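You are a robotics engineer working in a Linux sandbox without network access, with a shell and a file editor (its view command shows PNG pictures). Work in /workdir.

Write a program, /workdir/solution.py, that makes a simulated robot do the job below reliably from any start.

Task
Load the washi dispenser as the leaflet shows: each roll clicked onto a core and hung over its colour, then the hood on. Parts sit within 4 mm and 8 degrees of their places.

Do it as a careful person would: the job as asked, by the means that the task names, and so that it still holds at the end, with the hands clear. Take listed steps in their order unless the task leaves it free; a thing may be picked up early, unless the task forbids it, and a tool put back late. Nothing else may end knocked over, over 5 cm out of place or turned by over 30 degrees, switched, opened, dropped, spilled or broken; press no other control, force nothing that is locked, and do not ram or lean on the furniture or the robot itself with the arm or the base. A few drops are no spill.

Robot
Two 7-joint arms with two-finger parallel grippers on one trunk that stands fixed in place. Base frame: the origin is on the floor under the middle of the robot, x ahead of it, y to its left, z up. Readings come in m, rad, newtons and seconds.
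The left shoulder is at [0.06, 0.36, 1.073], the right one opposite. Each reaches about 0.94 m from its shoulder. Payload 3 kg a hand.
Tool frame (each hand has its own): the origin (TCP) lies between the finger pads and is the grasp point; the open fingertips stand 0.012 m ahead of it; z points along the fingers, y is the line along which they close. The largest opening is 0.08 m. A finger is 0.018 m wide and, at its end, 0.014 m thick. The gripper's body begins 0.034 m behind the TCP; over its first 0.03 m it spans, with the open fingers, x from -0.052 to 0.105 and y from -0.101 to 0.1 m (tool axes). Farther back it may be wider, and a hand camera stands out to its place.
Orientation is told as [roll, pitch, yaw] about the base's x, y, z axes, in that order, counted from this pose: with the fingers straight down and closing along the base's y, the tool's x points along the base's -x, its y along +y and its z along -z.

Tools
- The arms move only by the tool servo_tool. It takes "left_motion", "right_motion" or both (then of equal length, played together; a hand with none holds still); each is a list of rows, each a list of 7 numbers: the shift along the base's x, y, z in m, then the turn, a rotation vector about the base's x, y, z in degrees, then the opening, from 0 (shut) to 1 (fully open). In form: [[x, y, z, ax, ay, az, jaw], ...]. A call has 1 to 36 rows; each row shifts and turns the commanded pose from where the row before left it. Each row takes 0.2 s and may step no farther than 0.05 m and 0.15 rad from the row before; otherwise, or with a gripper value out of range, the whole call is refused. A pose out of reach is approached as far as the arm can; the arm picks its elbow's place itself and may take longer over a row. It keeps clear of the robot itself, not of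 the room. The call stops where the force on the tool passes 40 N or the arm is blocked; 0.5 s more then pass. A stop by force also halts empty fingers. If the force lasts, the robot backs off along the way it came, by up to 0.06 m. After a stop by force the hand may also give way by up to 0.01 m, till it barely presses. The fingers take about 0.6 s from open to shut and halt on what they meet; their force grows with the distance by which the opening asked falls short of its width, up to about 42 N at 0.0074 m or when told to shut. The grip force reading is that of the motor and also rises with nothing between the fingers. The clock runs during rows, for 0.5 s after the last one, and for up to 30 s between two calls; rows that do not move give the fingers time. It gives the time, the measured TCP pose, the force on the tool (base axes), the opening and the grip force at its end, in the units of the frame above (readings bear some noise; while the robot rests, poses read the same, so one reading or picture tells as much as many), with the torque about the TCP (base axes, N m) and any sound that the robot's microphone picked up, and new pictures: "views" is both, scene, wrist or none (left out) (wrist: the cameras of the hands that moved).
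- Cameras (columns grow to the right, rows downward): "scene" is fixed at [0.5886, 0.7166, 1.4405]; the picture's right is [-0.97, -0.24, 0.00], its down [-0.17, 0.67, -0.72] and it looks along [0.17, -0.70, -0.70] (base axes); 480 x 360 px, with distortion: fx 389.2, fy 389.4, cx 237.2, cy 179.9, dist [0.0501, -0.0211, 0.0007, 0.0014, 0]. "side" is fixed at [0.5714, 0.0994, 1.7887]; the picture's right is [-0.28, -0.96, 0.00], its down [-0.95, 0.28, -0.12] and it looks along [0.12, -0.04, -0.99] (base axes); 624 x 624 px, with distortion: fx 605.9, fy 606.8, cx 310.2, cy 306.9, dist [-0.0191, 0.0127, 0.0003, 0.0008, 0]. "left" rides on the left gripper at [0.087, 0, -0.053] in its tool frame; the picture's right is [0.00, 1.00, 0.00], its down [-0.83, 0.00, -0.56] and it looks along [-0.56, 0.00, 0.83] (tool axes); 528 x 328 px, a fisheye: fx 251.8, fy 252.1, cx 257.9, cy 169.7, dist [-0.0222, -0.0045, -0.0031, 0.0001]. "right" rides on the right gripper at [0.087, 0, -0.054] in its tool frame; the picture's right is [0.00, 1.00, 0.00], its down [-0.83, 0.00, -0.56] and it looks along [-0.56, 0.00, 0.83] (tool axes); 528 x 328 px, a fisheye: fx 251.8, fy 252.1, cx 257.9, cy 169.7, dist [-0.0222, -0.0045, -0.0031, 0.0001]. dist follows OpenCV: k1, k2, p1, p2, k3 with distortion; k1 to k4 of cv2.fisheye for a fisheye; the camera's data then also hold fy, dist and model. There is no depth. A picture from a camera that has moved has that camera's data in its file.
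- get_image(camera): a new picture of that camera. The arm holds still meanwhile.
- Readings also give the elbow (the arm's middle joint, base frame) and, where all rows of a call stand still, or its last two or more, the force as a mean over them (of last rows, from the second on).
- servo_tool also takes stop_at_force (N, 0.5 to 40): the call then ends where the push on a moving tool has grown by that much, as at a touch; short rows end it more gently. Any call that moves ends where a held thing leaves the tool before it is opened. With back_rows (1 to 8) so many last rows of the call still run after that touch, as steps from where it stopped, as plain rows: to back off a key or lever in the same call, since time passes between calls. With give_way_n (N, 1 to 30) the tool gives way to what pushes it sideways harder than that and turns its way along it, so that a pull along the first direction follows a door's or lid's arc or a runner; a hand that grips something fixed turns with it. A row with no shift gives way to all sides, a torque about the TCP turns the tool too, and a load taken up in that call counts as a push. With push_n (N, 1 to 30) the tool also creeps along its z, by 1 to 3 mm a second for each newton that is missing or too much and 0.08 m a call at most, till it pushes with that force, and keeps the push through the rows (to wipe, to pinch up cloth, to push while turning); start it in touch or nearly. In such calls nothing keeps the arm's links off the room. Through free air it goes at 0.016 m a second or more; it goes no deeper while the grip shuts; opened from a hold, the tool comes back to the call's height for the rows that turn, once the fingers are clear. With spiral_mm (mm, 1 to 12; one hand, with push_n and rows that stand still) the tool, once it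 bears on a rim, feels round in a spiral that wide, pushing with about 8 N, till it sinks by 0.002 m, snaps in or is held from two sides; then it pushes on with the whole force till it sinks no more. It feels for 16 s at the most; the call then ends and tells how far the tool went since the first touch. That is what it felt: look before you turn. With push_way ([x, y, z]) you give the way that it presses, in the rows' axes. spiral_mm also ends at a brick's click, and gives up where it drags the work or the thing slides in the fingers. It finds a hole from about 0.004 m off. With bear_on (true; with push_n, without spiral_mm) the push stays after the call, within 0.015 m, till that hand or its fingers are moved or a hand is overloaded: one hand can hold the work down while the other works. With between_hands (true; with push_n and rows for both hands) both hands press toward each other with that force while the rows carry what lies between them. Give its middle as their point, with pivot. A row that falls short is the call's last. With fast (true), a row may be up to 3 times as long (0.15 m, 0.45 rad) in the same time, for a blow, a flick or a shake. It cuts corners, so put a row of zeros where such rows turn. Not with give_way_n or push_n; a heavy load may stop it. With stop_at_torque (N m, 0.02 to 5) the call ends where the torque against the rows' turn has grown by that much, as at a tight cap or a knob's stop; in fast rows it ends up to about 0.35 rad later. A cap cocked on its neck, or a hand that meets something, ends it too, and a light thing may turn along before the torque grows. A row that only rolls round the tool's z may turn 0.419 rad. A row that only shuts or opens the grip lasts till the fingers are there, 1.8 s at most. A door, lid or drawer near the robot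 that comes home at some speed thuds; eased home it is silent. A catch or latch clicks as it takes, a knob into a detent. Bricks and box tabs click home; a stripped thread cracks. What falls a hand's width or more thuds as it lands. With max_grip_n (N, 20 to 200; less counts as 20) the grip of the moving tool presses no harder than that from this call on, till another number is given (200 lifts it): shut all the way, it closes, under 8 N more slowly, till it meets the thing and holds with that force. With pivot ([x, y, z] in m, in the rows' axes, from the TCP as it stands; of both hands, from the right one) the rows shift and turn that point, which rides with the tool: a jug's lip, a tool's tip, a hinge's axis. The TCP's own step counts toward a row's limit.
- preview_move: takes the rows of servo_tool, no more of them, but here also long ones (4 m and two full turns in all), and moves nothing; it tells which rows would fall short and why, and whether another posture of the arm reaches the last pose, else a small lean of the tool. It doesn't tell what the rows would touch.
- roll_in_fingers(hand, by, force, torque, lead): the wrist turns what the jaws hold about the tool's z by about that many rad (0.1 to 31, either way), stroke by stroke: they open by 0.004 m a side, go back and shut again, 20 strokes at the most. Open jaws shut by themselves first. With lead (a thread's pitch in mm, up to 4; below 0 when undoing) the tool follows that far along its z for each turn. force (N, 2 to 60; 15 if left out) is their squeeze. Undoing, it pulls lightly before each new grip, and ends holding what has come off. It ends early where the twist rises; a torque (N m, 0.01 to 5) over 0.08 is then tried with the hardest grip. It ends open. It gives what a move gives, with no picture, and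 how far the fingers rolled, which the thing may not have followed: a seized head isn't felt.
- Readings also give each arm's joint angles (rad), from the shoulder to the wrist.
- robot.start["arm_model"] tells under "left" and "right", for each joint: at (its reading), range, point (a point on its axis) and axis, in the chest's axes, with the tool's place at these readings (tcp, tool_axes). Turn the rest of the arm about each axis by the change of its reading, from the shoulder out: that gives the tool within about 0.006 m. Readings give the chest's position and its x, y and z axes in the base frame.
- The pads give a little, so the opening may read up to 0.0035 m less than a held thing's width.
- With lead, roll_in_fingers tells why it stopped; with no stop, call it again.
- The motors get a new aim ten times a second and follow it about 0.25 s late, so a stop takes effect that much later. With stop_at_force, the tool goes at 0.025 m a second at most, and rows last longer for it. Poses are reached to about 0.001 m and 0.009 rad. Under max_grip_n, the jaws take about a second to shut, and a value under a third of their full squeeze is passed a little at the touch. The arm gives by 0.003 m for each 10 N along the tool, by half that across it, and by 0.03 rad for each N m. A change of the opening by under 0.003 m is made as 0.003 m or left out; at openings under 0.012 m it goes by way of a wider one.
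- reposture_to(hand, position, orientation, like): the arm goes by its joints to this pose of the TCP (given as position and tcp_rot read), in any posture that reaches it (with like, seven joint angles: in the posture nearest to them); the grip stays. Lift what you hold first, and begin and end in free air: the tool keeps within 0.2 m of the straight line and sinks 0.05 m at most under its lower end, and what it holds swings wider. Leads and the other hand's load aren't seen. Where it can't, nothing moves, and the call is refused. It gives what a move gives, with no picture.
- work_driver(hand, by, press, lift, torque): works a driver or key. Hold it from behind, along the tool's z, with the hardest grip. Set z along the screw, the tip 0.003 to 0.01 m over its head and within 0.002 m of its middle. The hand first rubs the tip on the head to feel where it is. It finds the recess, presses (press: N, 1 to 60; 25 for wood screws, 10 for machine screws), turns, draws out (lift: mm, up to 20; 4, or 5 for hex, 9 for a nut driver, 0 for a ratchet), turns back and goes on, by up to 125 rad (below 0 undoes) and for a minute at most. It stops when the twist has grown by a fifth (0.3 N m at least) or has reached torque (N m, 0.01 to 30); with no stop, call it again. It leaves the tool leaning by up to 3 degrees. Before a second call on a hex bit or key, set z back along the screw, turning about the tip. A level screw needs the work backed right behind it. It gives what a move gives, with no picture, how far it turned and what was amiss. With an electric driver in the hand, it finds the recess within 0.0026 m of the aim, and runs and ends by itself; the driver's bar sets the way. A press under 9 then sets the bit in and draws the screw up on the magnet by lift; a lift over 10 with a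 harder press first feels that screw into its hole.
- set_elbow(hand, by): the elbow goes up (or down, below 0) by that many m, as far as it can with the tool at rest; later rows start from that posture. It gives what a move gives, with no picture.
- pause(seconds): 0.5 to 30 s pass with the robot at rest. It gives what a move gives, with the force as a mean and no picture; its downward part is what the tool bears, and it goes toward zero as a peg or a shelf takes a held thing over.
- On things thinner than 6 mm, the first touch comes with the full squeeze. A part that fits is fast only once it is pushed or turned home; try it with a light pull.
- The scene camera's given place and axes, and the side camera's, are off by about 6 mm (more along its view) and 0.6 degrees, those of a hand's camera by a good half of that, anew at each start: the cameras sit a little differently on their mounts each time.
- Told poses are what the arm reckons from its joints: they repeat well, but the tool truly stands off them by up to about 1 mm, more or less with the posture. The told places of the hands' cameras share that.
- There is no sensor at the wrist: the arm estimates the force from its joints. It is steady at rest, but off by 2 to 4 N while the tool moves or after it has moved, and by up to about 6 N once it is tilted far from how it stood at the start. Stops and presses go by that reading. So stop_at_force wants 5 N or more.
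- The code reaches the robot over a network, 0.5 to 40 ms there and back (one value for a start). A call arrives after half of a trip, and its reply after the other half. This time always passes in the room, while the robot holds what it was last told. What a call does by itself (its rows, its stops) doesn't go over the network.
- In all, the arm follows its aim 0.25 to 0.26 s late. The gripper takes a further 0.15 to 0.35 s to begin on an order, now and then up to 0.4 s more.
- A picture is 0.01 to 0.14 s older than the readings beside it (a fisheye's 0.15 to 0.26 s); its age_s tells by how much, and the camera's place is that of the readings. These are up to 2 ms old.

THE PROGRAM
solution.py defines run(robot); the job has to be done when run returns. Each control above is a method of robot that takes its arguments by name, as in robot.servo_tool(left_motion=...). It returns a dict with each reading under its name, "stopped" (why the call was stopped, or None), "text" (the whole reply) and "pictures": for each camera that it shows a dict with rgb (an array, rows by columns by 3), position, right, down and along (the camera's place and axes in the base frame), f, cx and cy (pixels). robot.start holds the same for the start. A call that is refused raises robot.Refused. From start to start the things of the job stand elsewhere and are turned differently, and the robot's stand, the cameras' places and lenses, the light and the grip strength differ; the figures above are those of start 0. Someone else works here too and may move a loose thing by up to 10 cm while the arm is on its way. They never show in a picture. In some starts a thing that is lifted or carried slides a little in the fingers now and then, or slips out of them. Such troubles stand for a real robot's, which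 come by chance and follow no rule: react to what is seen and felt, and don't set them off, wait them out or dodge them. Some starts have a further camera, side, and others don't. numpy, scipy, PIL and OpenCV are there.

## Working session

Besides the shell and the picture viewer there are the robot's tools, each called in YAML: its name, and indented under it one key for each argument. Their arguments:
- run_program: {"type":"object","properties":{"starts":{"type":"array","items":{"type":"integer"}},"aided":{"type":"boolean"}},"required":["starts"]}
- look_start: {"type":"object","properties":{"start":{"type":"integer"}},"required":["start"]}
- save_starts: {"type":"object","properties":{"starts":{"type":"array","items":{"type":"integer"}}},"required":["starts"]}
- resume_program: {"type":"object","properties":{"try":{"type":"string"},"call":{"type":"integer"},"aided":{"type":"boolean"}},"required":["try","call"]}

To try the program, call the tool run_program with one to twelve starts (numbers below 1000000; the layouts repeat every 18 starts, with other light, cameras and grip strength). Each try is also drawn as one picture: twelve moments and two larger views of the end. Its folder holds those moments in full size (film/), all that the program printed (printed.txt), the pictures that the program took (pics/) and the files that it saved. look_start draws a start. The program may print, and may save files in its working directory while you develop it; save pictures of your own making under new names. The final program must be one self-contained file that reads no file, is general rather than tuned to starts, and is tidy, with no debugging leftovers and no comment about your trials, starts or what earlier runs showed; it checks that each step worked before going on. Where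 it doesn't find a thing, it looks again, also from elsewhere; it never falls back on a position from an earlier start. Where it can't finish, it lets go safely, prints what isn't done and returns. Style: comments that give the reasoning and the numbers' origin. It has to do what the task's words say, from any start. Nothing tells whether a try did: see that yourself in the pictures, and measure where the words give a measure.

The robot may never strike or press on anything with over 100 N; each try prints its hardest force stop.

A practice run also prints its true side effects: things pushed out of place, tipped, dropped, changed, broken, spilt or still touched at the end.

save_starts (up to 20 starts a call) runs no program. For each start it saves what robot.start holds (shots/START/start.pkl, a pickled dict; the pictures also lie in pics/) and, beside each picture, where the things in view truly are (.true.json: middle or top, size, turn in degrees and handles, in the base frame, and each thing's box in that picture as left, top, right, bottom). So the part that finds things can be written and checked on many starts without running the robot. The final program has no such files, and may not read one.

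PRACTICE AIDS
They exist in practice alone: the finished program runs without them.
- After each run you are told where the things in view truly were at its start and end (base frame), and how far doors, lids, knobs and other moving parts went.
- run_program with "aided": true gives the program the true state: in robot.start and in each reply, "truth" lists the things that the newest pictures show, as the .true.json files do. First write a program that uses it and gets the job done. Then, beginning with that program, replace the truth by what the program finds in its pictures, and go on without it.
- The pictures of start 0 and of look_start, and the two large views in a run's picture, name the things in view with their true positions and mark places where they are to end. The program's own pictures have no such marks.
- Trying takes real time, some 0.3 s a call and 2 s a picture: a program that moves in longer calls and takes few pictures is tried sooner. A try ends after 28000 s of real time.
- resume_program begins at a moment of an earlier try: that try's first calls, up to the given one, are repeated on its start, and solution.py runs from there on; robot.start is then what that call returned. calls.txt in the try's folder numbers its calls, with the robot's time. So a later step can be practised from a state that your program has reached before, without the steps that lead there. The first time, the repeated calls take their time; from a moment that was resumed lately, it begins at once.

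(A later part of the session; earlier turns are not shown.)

View /workdir/v/a.png

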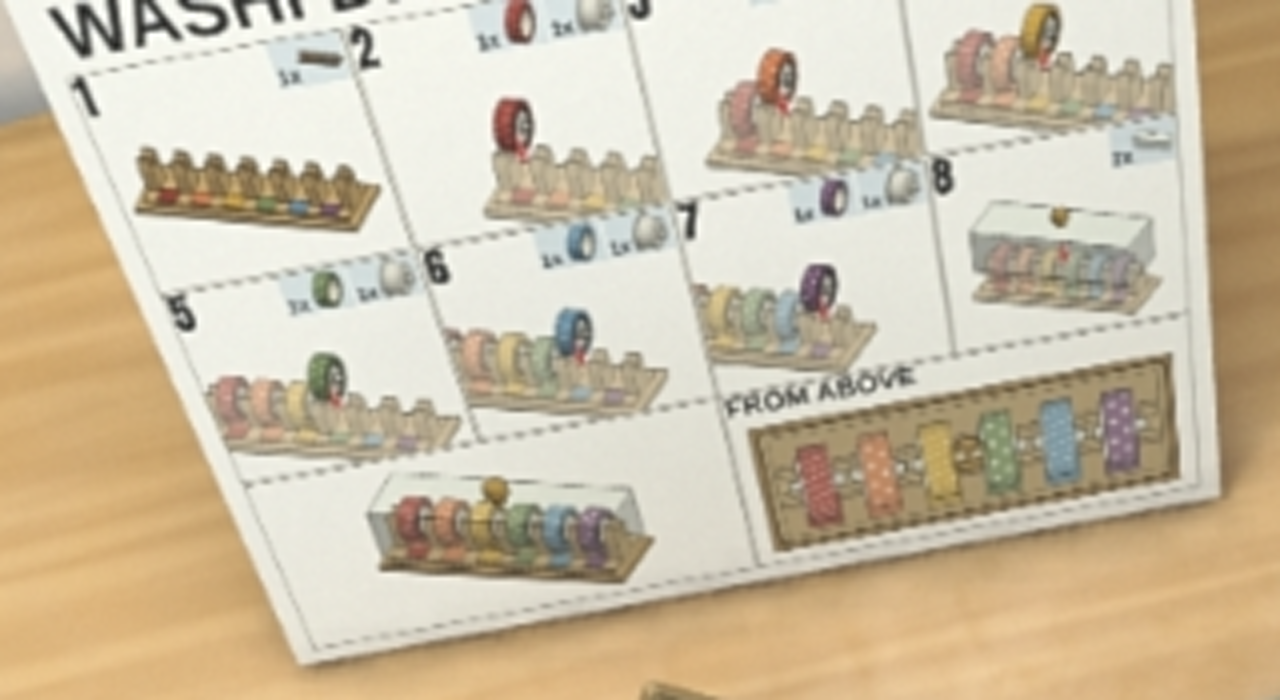

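View /workdir/v/b.png

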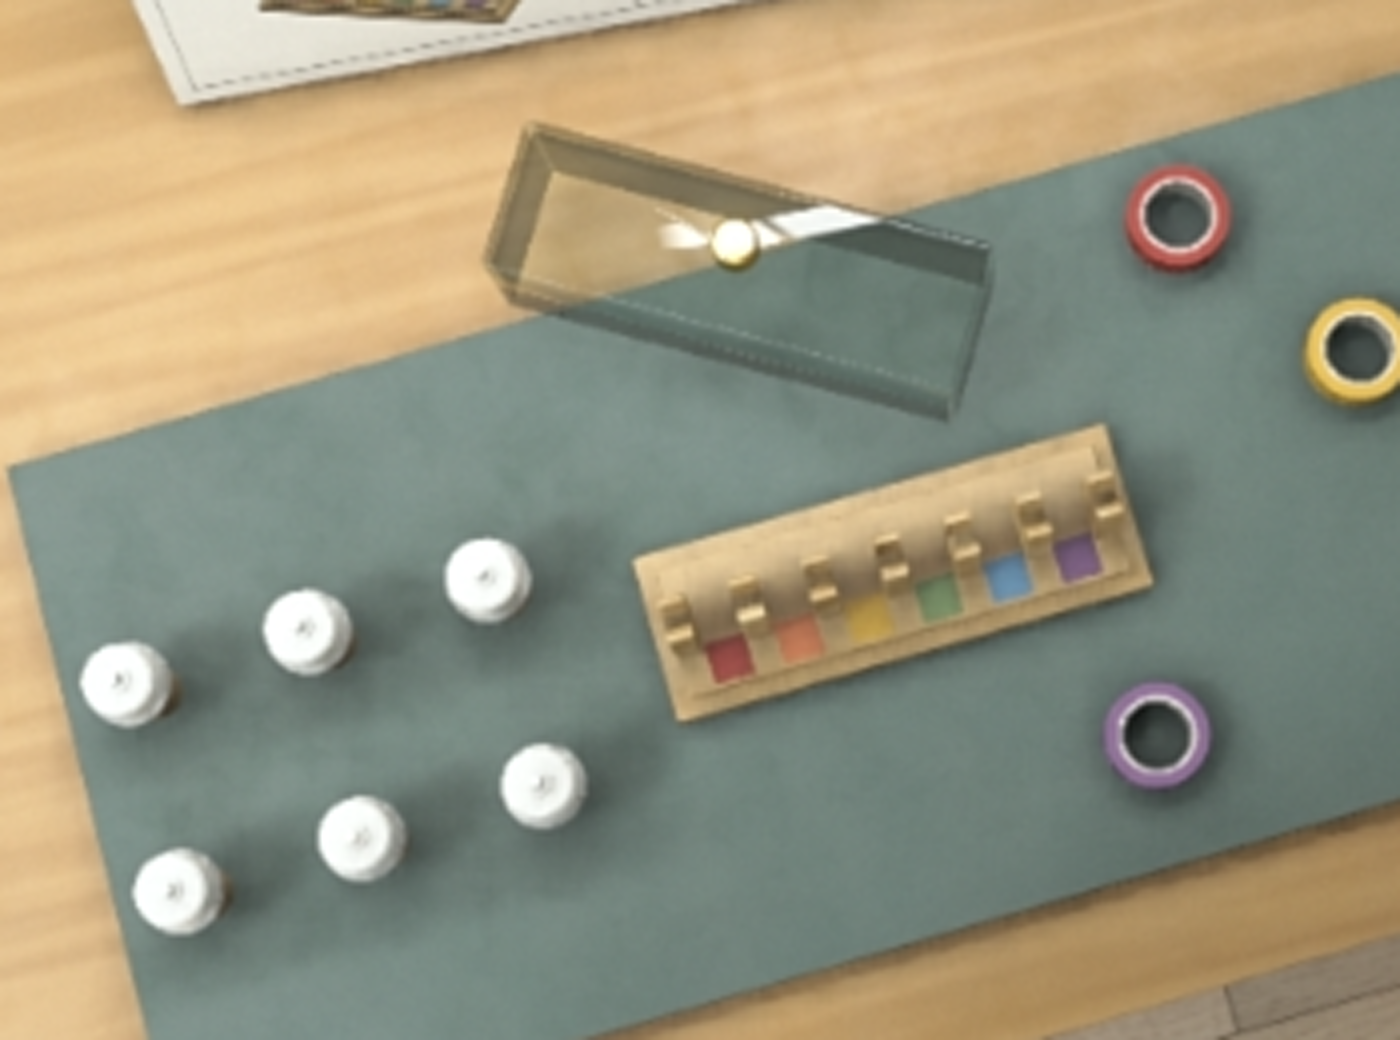

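View /workdir/v/c.png

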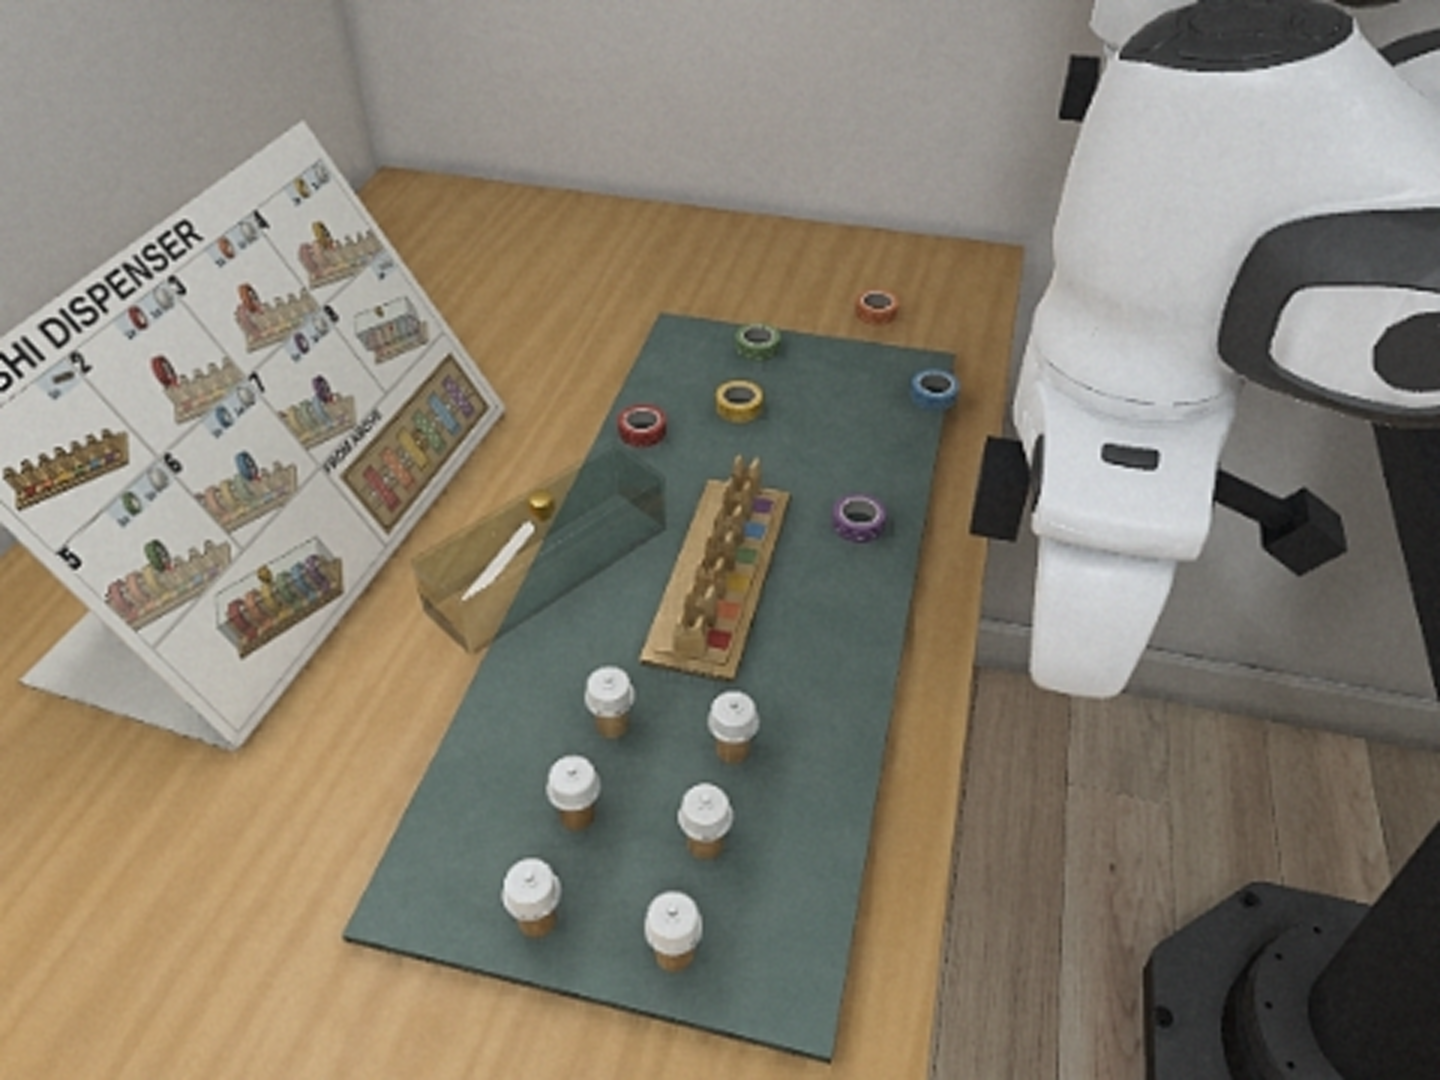

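```bash
cd /workdir; python3 -c "
import cv2,numpy as np
ims=[cv2.imread(f'shots/{s}/pics/000_side.png') for s in range(18)]
print([i.shape for i in ims])
for k in range(2):
    t=[cv2.resize(i,(520,520),interpolation=cv2.INTER_AREA) for i in ims[9*k:9*k+9]]
    cv2.imwrite(f'v/m{k}.png',np.vstack([np.hstack(t[3*r:3*r+3]) for r in range(3)]))
"; grep -E "hood|washi disp|leaflet" v/all.txt; python3 - <<'E'
import json,glob,numpy as np
for s in range(18):
    T={}
    for f in glob.glob(f'/workdir/shots/{s}/pics/*.true.json'):
        for t in json.load(open(f))['things']:
            T[t['name']]=t
    d=np.array(T['washi dispenser']['centre'])
    print(s,d[:2],' '.join(f"{n[:3]}({T[n]['centre'][0]-d[0]:.2f},{T[n]['centre'][1]-d[1]:.2f},{T[n]['tilt']})" for n in sorted(T) if 'roll' in n or 'hood' in n))
E
```

```text
[(624, 624, 3), (624, 624, 3), (624, 624, 3), (624, 624, 3), (624, 624, 3), (624, 624, 3), (624, 624, 3), (624, 624, 3), (624, 624, 3), (624, 624, 3), (624, 624, 3), (624, 624, 3), (624, 624, 3), (624, 624, 3), (624, 624, 3), (624, 624, 3), (624, 624, 3), (624, 624, 3)]
   ('dust hood', (0.878, 0.101, 0.788)) [0.205, 0.066, 0.079] 58.0 0 [0.749, 0.828]
   ('washi dispenser', (0.74, 0.075, 0.772)) [0.213, 0.074, 0.047] -90.0 0 [0.749, 0.796]
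   ('dust hood', (0.772, 0.067, 0.786)) [0.205, 0.066, 0.079] 75.0 6 [0.74, 0.831]
   ('washi dispenser', (0.59, 0.025, 0.772)) [0.213, 0.074, 0.047] -90.0 0 [0.749, 0.796]
   ('dust hood', (0.818, -0.132, 0.786)) [0.205, 0.066, 0.079] 84.0 9 [0.74, 0.831]
   ('washi dispenser', (0.64, 0.075, 0.772)) [0.213, 0.074, 0.047] -90.0 0 [0.749, 0.796]
   ('dust hood', (0.464, 0.053, 0.788)) [0.205, 0.066, 0.079] -92.0 0 [0.749, 0.828]
   ('washi dispenser', (0.59, -0.025, 0.772)) [0.213, 0.074, 0.047] -90.0 0 [0.749, 0.796]
   ('dust hood', (0.874, 0.074, 0.788)) [0.205, 0.066, 0.079] 99.0 0 [0.749, 0.828]
   ('washi dispenser', (0.74, 0.075, 0.772)) [0.213, 0.074, 0.047] -90.0 0 [0.749, 0.796]
   ('dispenser leaflet', (0.822, -0.019, 0.873)) [0.42, 0.193, 0.265] -96.0 0 [0.74, 1.005]
   ('dust hood', (0.55, -0.025, 0.788)) [0.205, 0.066, 0.079] -90.0 0 [0.749, 0.828]
   ('washi dispenser', (0.44, -0.025, 0.772)) [0.213, 0.074, 0.047] -90.0 0 [0.749, 0.796]
   ('dust hood', (0.756, 0.265, 0.788)) [0.205, 0.066, 0.079] 89.0 0 [0.749, 0.828]
   ('washi dispenser', (0.64, -0.025, 0.772)) [0.213, 0.074, 0.047] -90.0 0 [0.749, 0.796]
   ('dust hood', (0.841, 0.103, 0.788)) [0.205, 0.066, 0.079] 104.0 0 [0.749, 0.828]
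   ('washi dispenser', (0.69, -0.025, 0.772)) [0.213, 0.074, 0.047] -90.0 0 [0.749, 0.796]
   ('dispenser leaflet', (0.913, -0.059, 0.873)) [0.42, 0.193, 0.265] -88.0 0 [0.74, 1.005]
   ('dust hood', (0.742, -0.34, 0.785)) [0.205, 0.066, 0.079] 77.0 8 [0.74, 0.83]
   ('washi dispenser', (0.59, -0.025, 0.772)) [0.213, 0.074, 0.047] -90.0 0 [0.749, 0.796]
   ('dust hood', (0.778, 0.17, 0.788)) [0.205, 0.066, 0.079] -96.0 0 [0.749, 0.828]
   ('washi dispenser', (0.64, -0.025, 0.772)) [0.213, 0.074, 0.047] -90.0 0 [0.749, 0.796]
   ('dust hood', (0.491, 0.003, 0.788)) [0.205, 0.066, 0.079] -75.0 0 [0.749, 0.828]
   ('washi dispenser', (0.64, 0.075, 0.772)) [0.213, 0.074, 0.047] -90.0 0 [0.749, 0.796]
   ('dust hood', (0.775, 0.171, 0.788)) [0.205, 0.066, 0.079] 76.0 0 [0.749, 0.828]
   ('washi dispenser', (0.64, 0.075, 0.772)) [0.213, 0.074, 0.047] -90.0 0 [0.749, 0.796]
   ('dust hood', (0.7, 0.025, 0.788)) [0.205, 0.066, 0.079] -90.0 0 [0.749, 0.828]
   ('washi dispenser', (0.59, 0.025, 0.772)) [0.213, 0.074, 0.047] -90.0 0 [0.749, 0.796]
   ('dispenser leaflet', (0.929, 0.001, 0.873)) [0.42, 0.193, 0.265] -82.0 0 [0.74, 1.005]
   ('dust hood', (0.734, -0.112, 0.784)) [0.205, 0.066, 0.079] 89.0 8 [0.74, 0.827]
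   ('washi dispenser', (0.54, -0.025, 0.772)) [0.213, 0.074, 0.047] -90.0 0 [0.749, 0.796]
   ('dust hood', (0.6, 0.019, 0.788)) [0.205, 0.066, 0.079] 99.0 0 [0.749, 0.828]
   ('washi dispenser', (0.74, 0.025, 0.772)) [0.213, 0.074, 0.047] -90.0 0 [0.749, 0.796]
   ('dust hood', (0.537, 0.088, 0.788)) [0.205, 0.066, 0.079] 99.0 0 [0.749, 0.828]
   ('washi dispenser', (0.64, 0.075, 0.772)) [0.213, 0.074, 0.047] -90.0 0 [0.749, 0.796]
   ('dust hood', (0.81, 0.159, 0.787)) [0.205, 0.066, 0.079] -112.0 7 [0.74, 0.834]
   ('washi dispenser', (0.64, 0.075, 0.772)) [0.213, 0.074, 0.047] -90.0 0 [0.749, 0.796]
   ('dust hood', (0.836, 0.072, 0.788)) [0.205, 0.066, 0.079] -111.0 0 [0.749, 0.828]
   ('washi dispenser', (0.69, 0.075, 0.772)) [0.213, 0.074, 0.047] -90.0 0 [0.749, 0.796]
0 [0.74  0.075] blu(-0.14,-0.28,0) dus(0.14,0.03,0) gre(0.04,-0.32,0) ora(-0.07,-0.43,0) pur(-0.10,-0.09,0) red(0.11,-0.16,0) yel(0.04,-0.22,0)
1 [0.59  0.025] blu(-0.14,-0.09,0) dus(0.18,0.04,6) gre(0.04,-0.32,0) ora(-0.08,-0.26,0) pur(-0.15,-0.24,0) red(0.09,-0.26,0) yel(-0.11,-0.43,0)
2 [0.64  0.075] blu(-0.08,0.02,0) dus(0.18,-0.21,9) gre(0.04,-0.32,0) ora(-0.09,-0.31,0) pur(-0.04,-0.46,0) red(0.13,0.02,0) yel(0.02,-0.25,0)
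3 [ 0.59  -0.025] blu(0.11,-0.22,0) dus(-0.13,0.08,0) gre(0.04,-0.32,0) ora(0.10,-0.14,0) pur(0.02,-0.46,0) red(-0.12,-0.18,0) yel(-0.07,-0.25,0)
4 [0.74  0.075] blu(0.09,-0.44,0) dus(0.13,-0.00,0) gre(0.04,-0.32,0) ora(-0.11,-0.17,0) pur(0.14,-0.32,0) red(-0.07,-0.26,0) yel(-0.12,-0.43,0)
5 [ 0.44  -0.025] blu(-0.10,-0.14,0) dus(0.11,0.00,0) gre(0.04,-0.32,0) ora(-0.12,0.02,0) pur(-0.09,0.10,0) red(0.19,-0.11,0) yel(-0.09,-0.07,0)
6 [ 0.64  -0.025] blu(0.13,-0.32,0) dus(0.12,0.29,0) gre(0.04,-0.32,0) ora(0.09,-0.11,0) pur(0.15,-0.18,0) red(-0.12,-0.17,0) yel(0.18,-0.40,0)
7 [ 0.69  -0.025] blu(-0.13,-0.21,0) dus(0.15,0.13,0) gre(0.04,-0.32,0) ora(0.12,-0.03,0) pur(-0.09,0.11,0) red(0.19,-0.11,0) yel(-0.03,-0.25,0)
8 [ 0.59  -0.025] blu(0.13,-0.16,0) dus(0.15,-0.32,8) gre(0.04,-0.32,0) ora(-0.09,-0.00,0) pur(0.08,0.09,0) red(-0.15,-0.33,0) yel(0.17,-0.05,16)
9 [ 0.64  -0.025] blu(-0.15,-0.17,0) dus(0.14,0.20,0) gre(0.04,-0.32,0) ora(0.14,-0.00,0) pur(0.12,-0.07,0) red(-0.12,-0.07,0) yel(-0.00,-0.25,0)
10 [0.64  0.075] blu(-0.09,-0.25,0) dus(-0.15,-0.07,0) gre(0.04,-0.32,0) ora(0.10,-0.19,0) pur(0.19,-0.09,0) red(0.15,0.08,0) yel(0.03,-0.24,0)
11 [0.64  0.075] blu(-0.09,-0.05,0) dus(0.14,0.10,0) gre(0.04,-0.32,0) ora(0.12,-0.17,0) pur(-0.14,-0.16,0) red(-0.13,0.02,0) yel(-0.10,-0.29,0)
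12 [0.59  0.025] blu(-0.13,-0.18,0) dus(0.11,0.00,0) gre(0.04,-0.32,0) ora(-0.05,-0.46,0) pur(-0.10,-0.27,0) red(-0.12,-0.06,0) yel(0.13,-0.18,0)
13 [ 0.54  -0.025] blu(-0.14,-0.35,0) dus(0.19,-0.09,8) gre(0.04,-0.32,0) ora(-0.09,0.08,0) pur(0.08,-0.42,0) red(-0.04,-0.27,0) yel(-0.14,-0.17,0)
14 [0.74  0.025] blu(-0.11,-0.42,0) dus(-0.14,-0.01,0) gre(0.04,-0.32,0) ora(-0.02,-0.26,0) pur(-0.09,-0.33,0) red(0.07,-0.15,0) yel(0.13,-0.28,0)
15 [0.64  0.075] blu(0.03,-0.23,0) dus(-0.10,0.01,0) gre(0.04,-0.32,0) ora(0.20,-0.27,0) pur(-0.03,-0.16,0) red(0.15,-0.16,0) yel(-0.11,-0.33,0)
16 [0.64  0.075] blu(-0.13,-0.22,0) dus(0.17,0.08,7) gre(0.04,-0.32,0) ora(-0.09,0.13,0) pur(-0.14,-0.10,0) red(0.16,-0.08,19) yel(-0.10,-0.01,0)
17 [0.69  0.075] blu(0.15,-0.39,0) dus(0.15,-0.00,0) gre(0.04,-0.32,0) ora(-0.12,0.12,0) pur(0.11,-0.17,0) red(-0.09,-0.02,0) yel(0.02,-0.43,0)
```

View /workdir/v/m0.png

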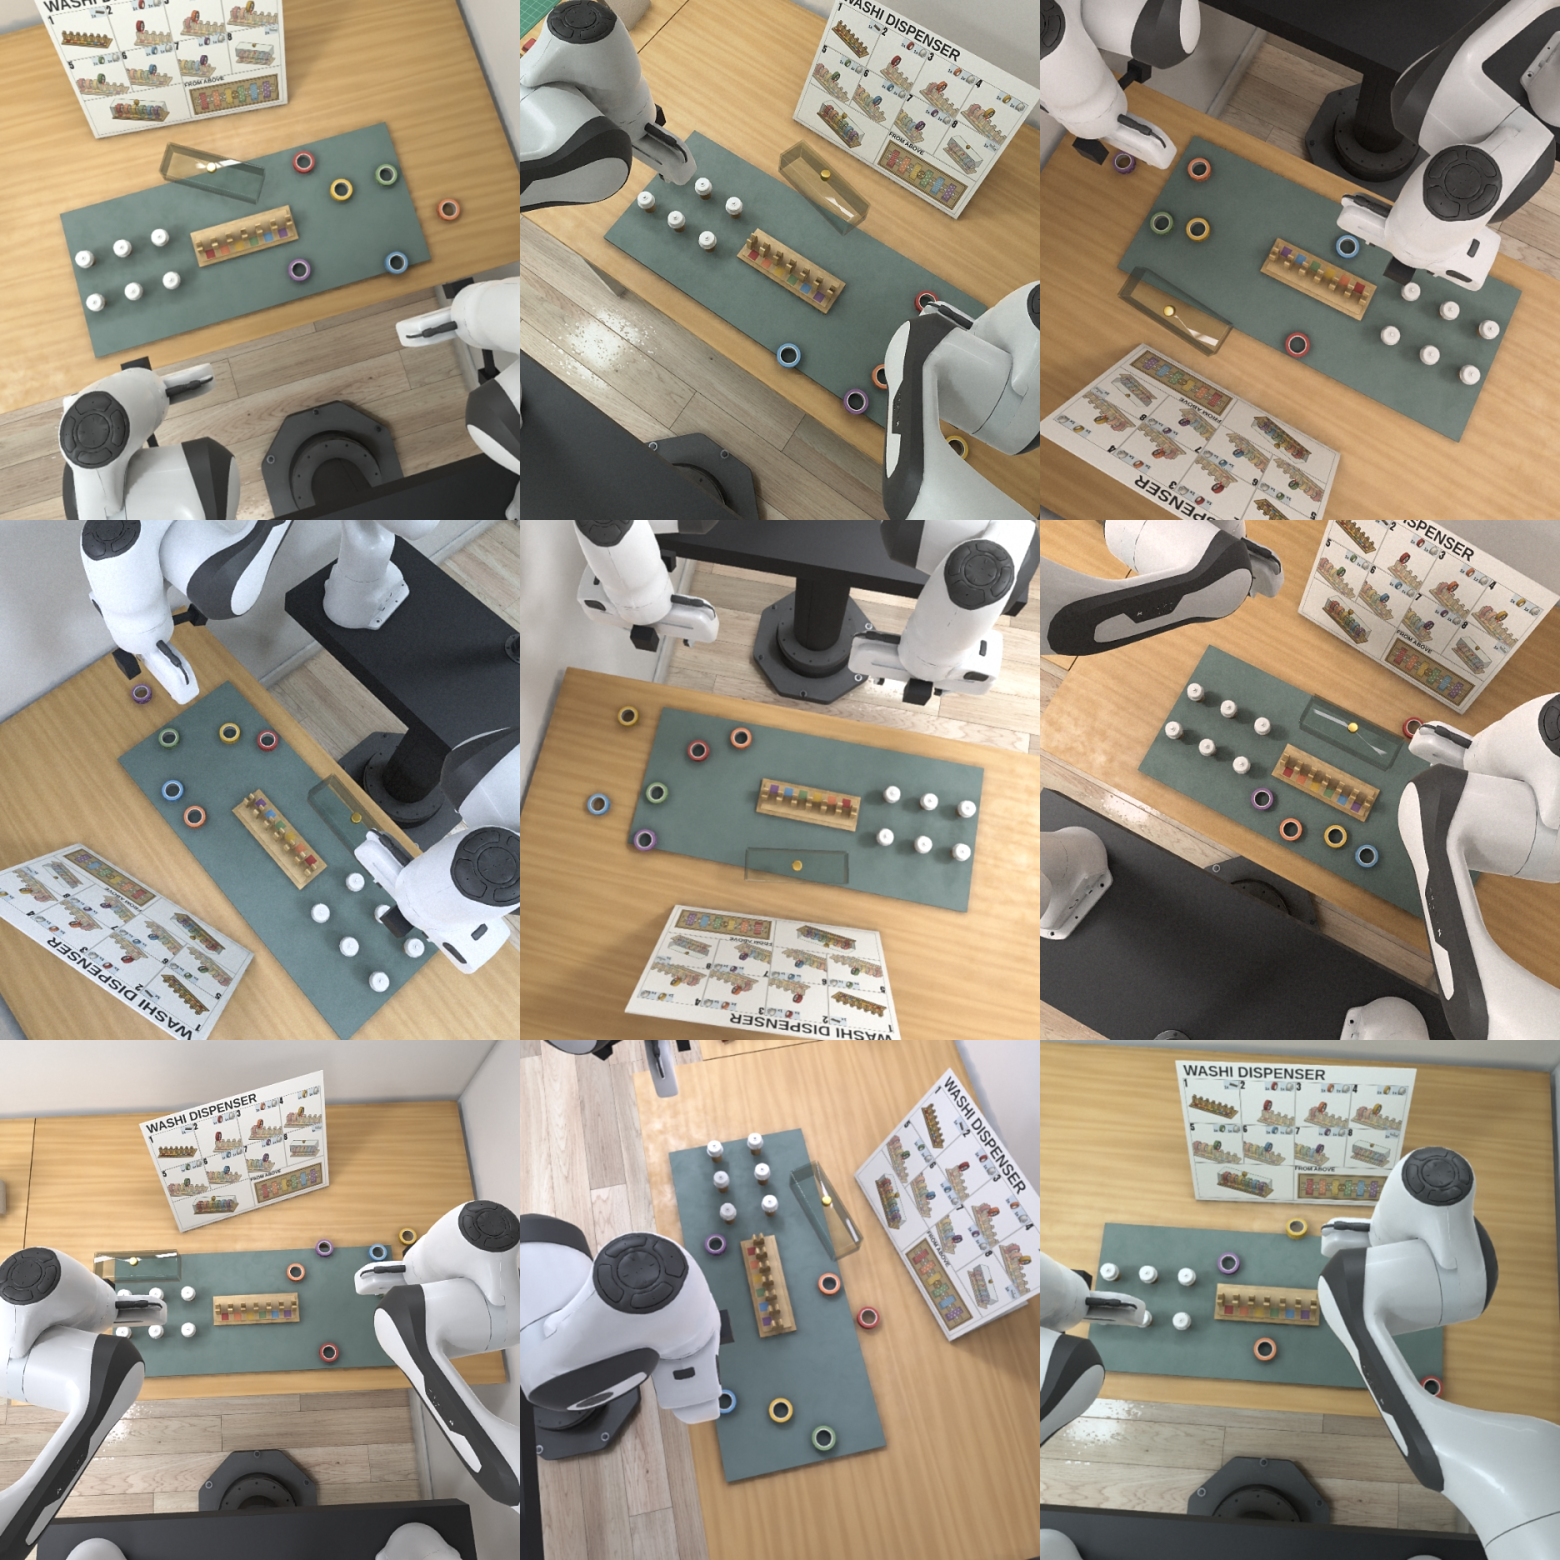

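View /workdir/v/m1.png

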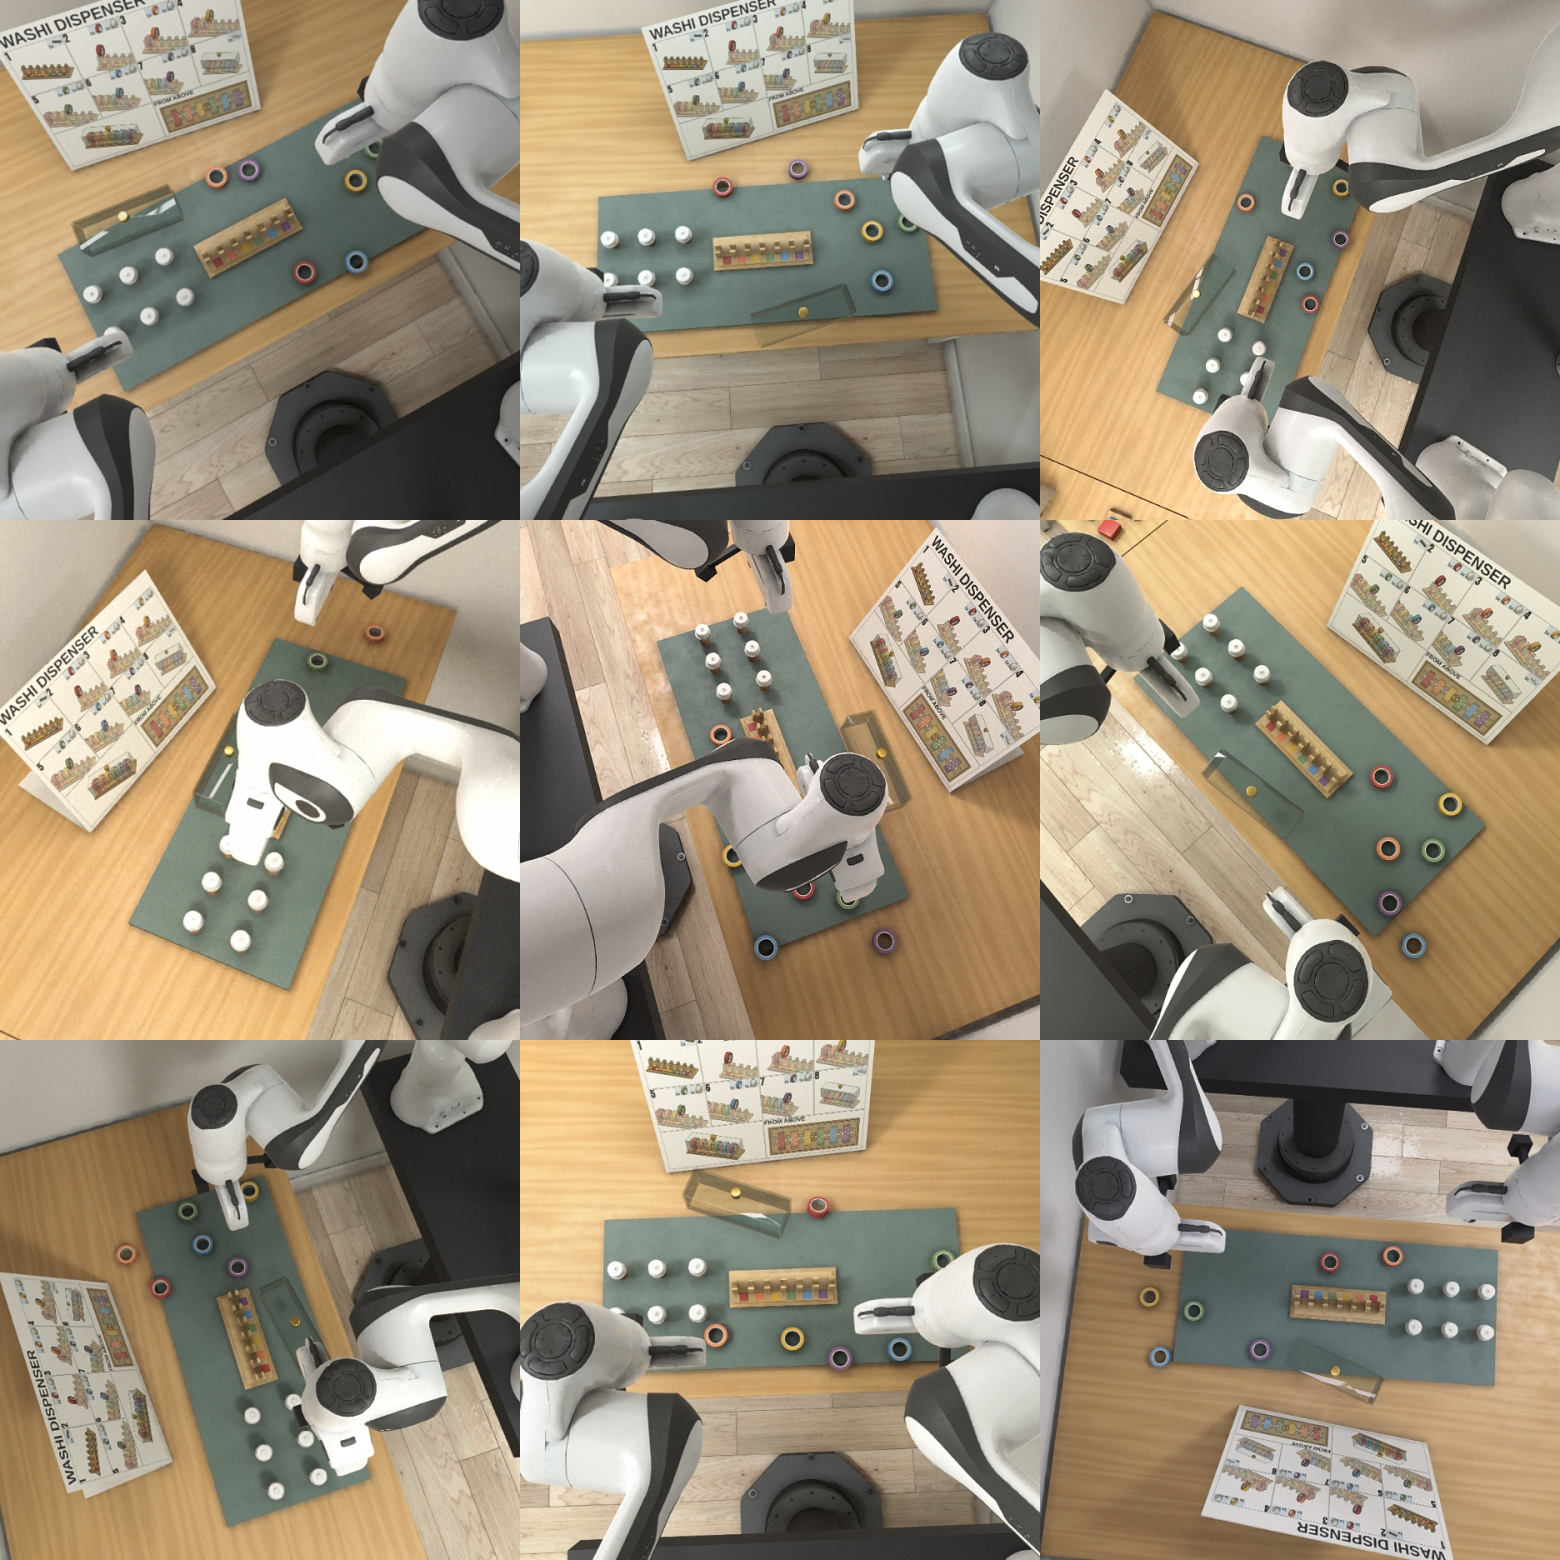

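```bash
mkdir -p /workdir/dev; cd /workdir; cat > dev/base.py <<'E'
import numpy as np, cv2, pickle
from scipy.spatial.transform import Rotation as Rot
R0=np.diag([-1.,1.,-1.])
def rv(v): return Rot.from_rotvec(v).as_matrix()
def Rz(d): return rv([0,0,np.radians(d)])
def Ry(d): return rv([0,np.radians(d),0])
def Rx(d): return rv([np.radians(d),0,0])
class B:
    def __init__(s,robot):
        s.r=robot; s.last=dict(robot.start); s.jaw={h:min(1,robot.start[h+'_grip_width']/0.08) for h in('left','right')}; s.n=0; s.log=[]
    def pose(s,h):
        return np.array(s.last[h+'_position']),Rot.from_euler('xyz',s.last[h+'_tcp_rot']).as_matrix()@R0
    def upd(s,o):
        s.last.update(o); return o
    def rows(s,h,p,R,jaw=None,step=0.04,ang=0.13):
        p0,Rc=s.pose(h)
        if R is None: R=Rc
        if jaw is not None: s.jaw[h]=jaw
        d=np.array(p)-p0; w=Rot.from_matrix(R@Rc.T).as_rotvec()
        n=max(1,int(np.ceil(max(np.linalg.norm(d)/step,np.linalg.norm(w)/ang))))
        return [[*map(float,d/n),*map(float,np.degrees(w/n)),float(s.jaw[h])]]*n
    def go(s,h,p,R=None,jaw=None,step=0.04,ang=0.13,**k):
        rows=s.rows(h,p,R,jaw,step,ang)
        for i in range(0,len(rows),36):
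            o=s.upd(s.r.servo_tool(**{h+'_motion':rows[i:i+36]},**k))
            if o['stopped']: break
        q,Q=s.pose(h)
        print('go',h,np.round(p,4),'err mm',np.round((q-p)*1000,1),'deg',None if R is None else round(np.degrees(Rot.from_matrix(R@Q.T).magnitude()),2),'F',o[h+'_ft_force'],'w',o[h+'_grip_width'],'q',o[h+'_joint angles'],'STOP:',o['stopped'])
        return o
    def grip(s,h,jaw,**k):
        s.jaw[h]=jaw
        o=s.upd(s.r.servo_tool(**{h+'_motion':[[0,0,0,0,0,0,float(jaw)]]},**k))
        print('grip',h,jaw,o[h+'_grip_width'],o[h+'_gripper_force'],o[h+'_ft_force'],o['stopped']); return o
    def pic(s,c,name):
        o=s.r.get_image(camera=c); p=o['pictures'][c]
        pickle.dump(dict(pic=p,last={k:v for k,v in s.last.items() if k not in('pictures','truth')},truth=o.get('truth')),open(f'{name}.pkl','wb'))
        return p
    def look(s,h,campos,yaw,pitch):
        # camera at campos looking toward yaw (deg), pitched down by pitch; tool yaw 0 has the camera looking 56 deg down
        R=Rz(yaw)@Ry(pitch-56)@R0
        return s.go(h,np.array(campos)-R@np.array([0.087,0,-0.053]),R)
E
cat > dev/e1.py <<'E'
def run(robot):
    b=B(robot)
    o=b.go('left',[0.62,0.30,0.93],R0); print(o['text']); print(list(o))
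    o=robot.get_image(camera='left'); print(o['text']); print(list(o))
    b.go('left',[0.69,0.318,0.85],R0); b.pic('left','c1')
    b.go('left',[0.69,0.318,0.825],R0); b.pic('left','c2')
    b.go('left',[0.69,0.318,0.90],R0)
    # low view of the near cores
    R=Ry(-25)@R0
    b.go('left',[0.70,0.357,0.86],R)
    b.go('left',[0.70,0.357,0.825],R); b.pic('left','c3')
    b.go('left',[0.70,0.357,0.90],R0)
    b.go('left',[0.72,0.075,0.90],R0); b.pic('left','d1')
    b.go('left',[0.735,0.12,0.835],R0); b.pic('left','d2')
    b.go('left',[0.735,0.075,0.85],R);
    b.go('left',[0.735,0.075,0.83],R); b.pic('left','d3')
    b.go('left',[0.735,0.075,0.93],R0)
    R=Rz(-90)@R0
    b.go('left',[0.735,0.165,0.93],R)
    b.go('left',[0.735,0.165,0.85],R); b.pic('left','d4')
    R=Rz(-90)@Ry(-20)@R0
    b.go('left',[0.74,0.15,0.85],R); b.pic('left','d5')
    b.go('left',[0.70,0.15,1.0],R0)
    b.go('left',[0.57,0.10,1.25],R0)
    b.go('left',[0.57,0.10,1.35],Rz(90)@Rx(-88)@Rz(0)@R0)
    b.pic('side','h1')
E
cat dev/base.py dev/e1.py > solution.py
```

```text
(no output)
```

run_program:
  starts: [0]
  aided: true

```text
start 0: the program ran to its end; ended at 30 s after 28 calls; force stops 0; side effects: none; picture: runs/002_start0/film.png
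truly, at the start (base frame, m): tape core middle [0.69, 0.24, 0.79], turned 90.0 degrees; tape core middle [0.69, 0.318, 0.79], turned 90.0 degrees; tape core middle [0.69, 0.396, 0.79], turned 90.0 degrees; tape core middle [0.78, 0.24, 0.79], turned 90.0 degrees; tape core middle [0.78, 0.318, 0.79], turned 90.0 degrees; tape core middle [0.78, 0.396, 0.79], turned 90.0 degrees; dust hood middle [0.878, 0.101, 0.788], turned 58.0 degrees; red washi roll middle [0.855, -0.088, 0.756], turned 124.0 degrees; orange washi roll middle [0.674, -0.352, 0.747], turned -109.0 degrees; yellow washi roll middle [0.776, -0.146, 0.756], turned -117.0 degrees; green washi roll middle [0.78, -0.246, 0.756], turned 90.0 degrees; blue washi roll middle [0.598, -0.209, 0.756], turned -77.0 degrees; purple washi roll middle [0.64, -0.013, 0.756], turned 176.0 degrees; washi dispenser middle [0.74, 0.075, 0.772], turned -90.0 degrees; loading board middle [0.74, 0.075, 0.76], turned -90.0 degrees
truly, at the end (base frame, m): tape core middle [0.69, 0.24, 0.79], turned 90.0 degrees; tape core middle [0.69, 0.318, 0.79], turned 90.0 degrees; tape core middle [0.69, 0.396, 0.79], turned 90.0 degrees; tape core middle [0.78, 0.24, 0.79], turned 90.0 degrees; tape core middle [0.78, 0.318, 0.79], turned 90.0 degrees; tape core middle [0.78, 0.396, 0.79], turned 90.0 degrees; dust hood middle [0.878, 0.101, 0.788], turned 58.0 degrees; red washi roll middle [0.855, -0.088, 0.756], turned 124.0 degrees; orange washi roll middle [0.674, -0.352, 0.747], turned -109.0 degrees; yellow washi roll middle [0.776, -0.146, 0.756], turned -117.0 degrees; green washi roll middle [0.78, -0.246, 0.756], turned 90.0 degrees; blue washi roll middle [0.598, -0.209, 0.756], turned -77.0 degrees; purple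 washi roll middle [0.64, -0.013, 0.756], turned 176.0 degrees; washi dispenser middle [0.74, 0.075, 0.772], turned -90.0 degrees
0.5 -0.5  0.2] deg 0.16 F [1.2, 1.1, 0.8] w 0.08 q [0.033, 0.546, 0.037, 1.902, -0.031, 0.691, 0.087] STOP: None
go left [0.69  0.318 0.825] err mm [-0.2 -0.5 -0.1] deg 0.13 F [0.5, -0.1, -0.6] w 0.08 q [0.035, 0.597, 0.033, 1.897, -0.035, 0.646, 0.089] STOP: None
go left [0.69  0.318 0.9  ] err mm [ 0.5  0.8 -0.6] deg 0.69 F [1.6, 0.9, 1.5] w 0.08 q [0.024, 0.457, 0.042, 1.901, -0.017, 0.78, 0.082] STOP: None
go left [0.7   0.357 0.86 ] err mm [-0.4 -0.3  0.5] deg 0.37 F [-1.4, 0.9, 1.5] w 0.08 q [0.002, 0.489, -0.003, 2.169, -0.063, 0.047, 0.059] STOP: None
go left [0.7   0.357 0.825] err mm [ 0.6  0.8 -0.1] deg 0.23 F [-2.1, 0.8, 1.2] w 0.08 q [-0.014, 0.578, 0.009, 2.145, -0.059, -0.019, 0.052] STOP: None
go left [0.7   0.357 0.9  ] err mm [-0.8 -0.6 -0.1] deg 0.27 F [0.8, 1.6, 0.7] w 0.08 q [-0.035, 0.478, 0.044, 1.864, -0.033, 0.803, 0.026] STOP: None
go left [0.72  0.075 0.9  ] err mm [ 0.2 -0.6 -0.3] deg 0.24 F [0.6, -0.3, -0.1] w 0.08 q [0.323, 0.717, 0.11, 1.463, -0.089, 0.97, 0.456] STOP: None
go left [0.735 0.12  0.835] err mm [0.6 0.7 0.4] deg 0.11 F [0.7, 0.5, 1.4] w 0.08 q [0.265, 0.806, 0.094, 1.482, -0.087, 0.855, 0.387] STOP: None
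go left [0.735 0.075 0.85 ] err mm [-1.  -0.3 -0.8] deg 0.3 F [-0.9, 1.3, 1.4] w 0.08 q [0.529, 0.721, -0.145, 1.754, -0.312, 0.286, 0.726] STOP: None
go left [0.735 0.075 0.83 ] err mm [0.5 0.7 1.4] deg 0.32 F [-1.1, 1.0, 2.5] w 0.08 q [0.525, 0.761, -0.147, 1.74, -0.316, 0.257, 0.724] STOP: None
go left [0.735 0.075 0.93 ] err mm [-1.4 -0.8 -1.3] deg 0.24 F [0.4, 0.7, 0.7] w 0.08 q [0.33, 0.723, 0.098, 1.374, -0.077, 1.052, 0.436] STOP: None
go left [0.735 0.165 0.93 ] err mm [1.1 0.4 0.4] deg 0.25 F [0.4, 0.5, -0.9] w 0.08 q [0.002, 0.651, 0.349, 1.534, -0.25, 1.004, -1.147] STOP: None
go left [0.735 0.165 0.85 ] err mm [0.  0.2 0.4] deg 0.27 F [0.1, 0.7, 0.8] w 0.08 q [0.021, 0.77, 0.318, 1.55, -0.29, 0.873, -1.131] STOP: None
go left [0.74 0.15 0.85] err mm [-0.2 -0.8 -0.5] deg 0.11 F [-0.4, 1.4, 0.7] w 0.08 q [-0.195, 0.824, 0.527, 1.604, -0.051, 0.724, -1.367] STOP: None
go left [0.7  0.15 1.  ] err mm [-0.3  1.5  0.3] deg 0.4 F [1.3, 1.8, -1.2] w 0.08 q [0.218, 0.443, 0.115, 1.644, -0.059, 1.056, 0.356] STOP: None
go left [0.57 0.1  1.25] err mm [-0.3 -0.7 -0.1] deg 0.31 F [1.2, -0.3, 0.4] w 0.08 q [0.293, 0.049, 0.188, 1.552, -0.014, 1.539, 0.482] STOP: None
go left [0.57 0.1  1.35] err mm [0.1 0.3 1. ] deg 0.35 F [-4.5, 0.7, 2.9] w 0.08 q [-0.812, -0.831, 1.112, 2.353, 0.304, -0.232, 2.002] STOP: None
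```

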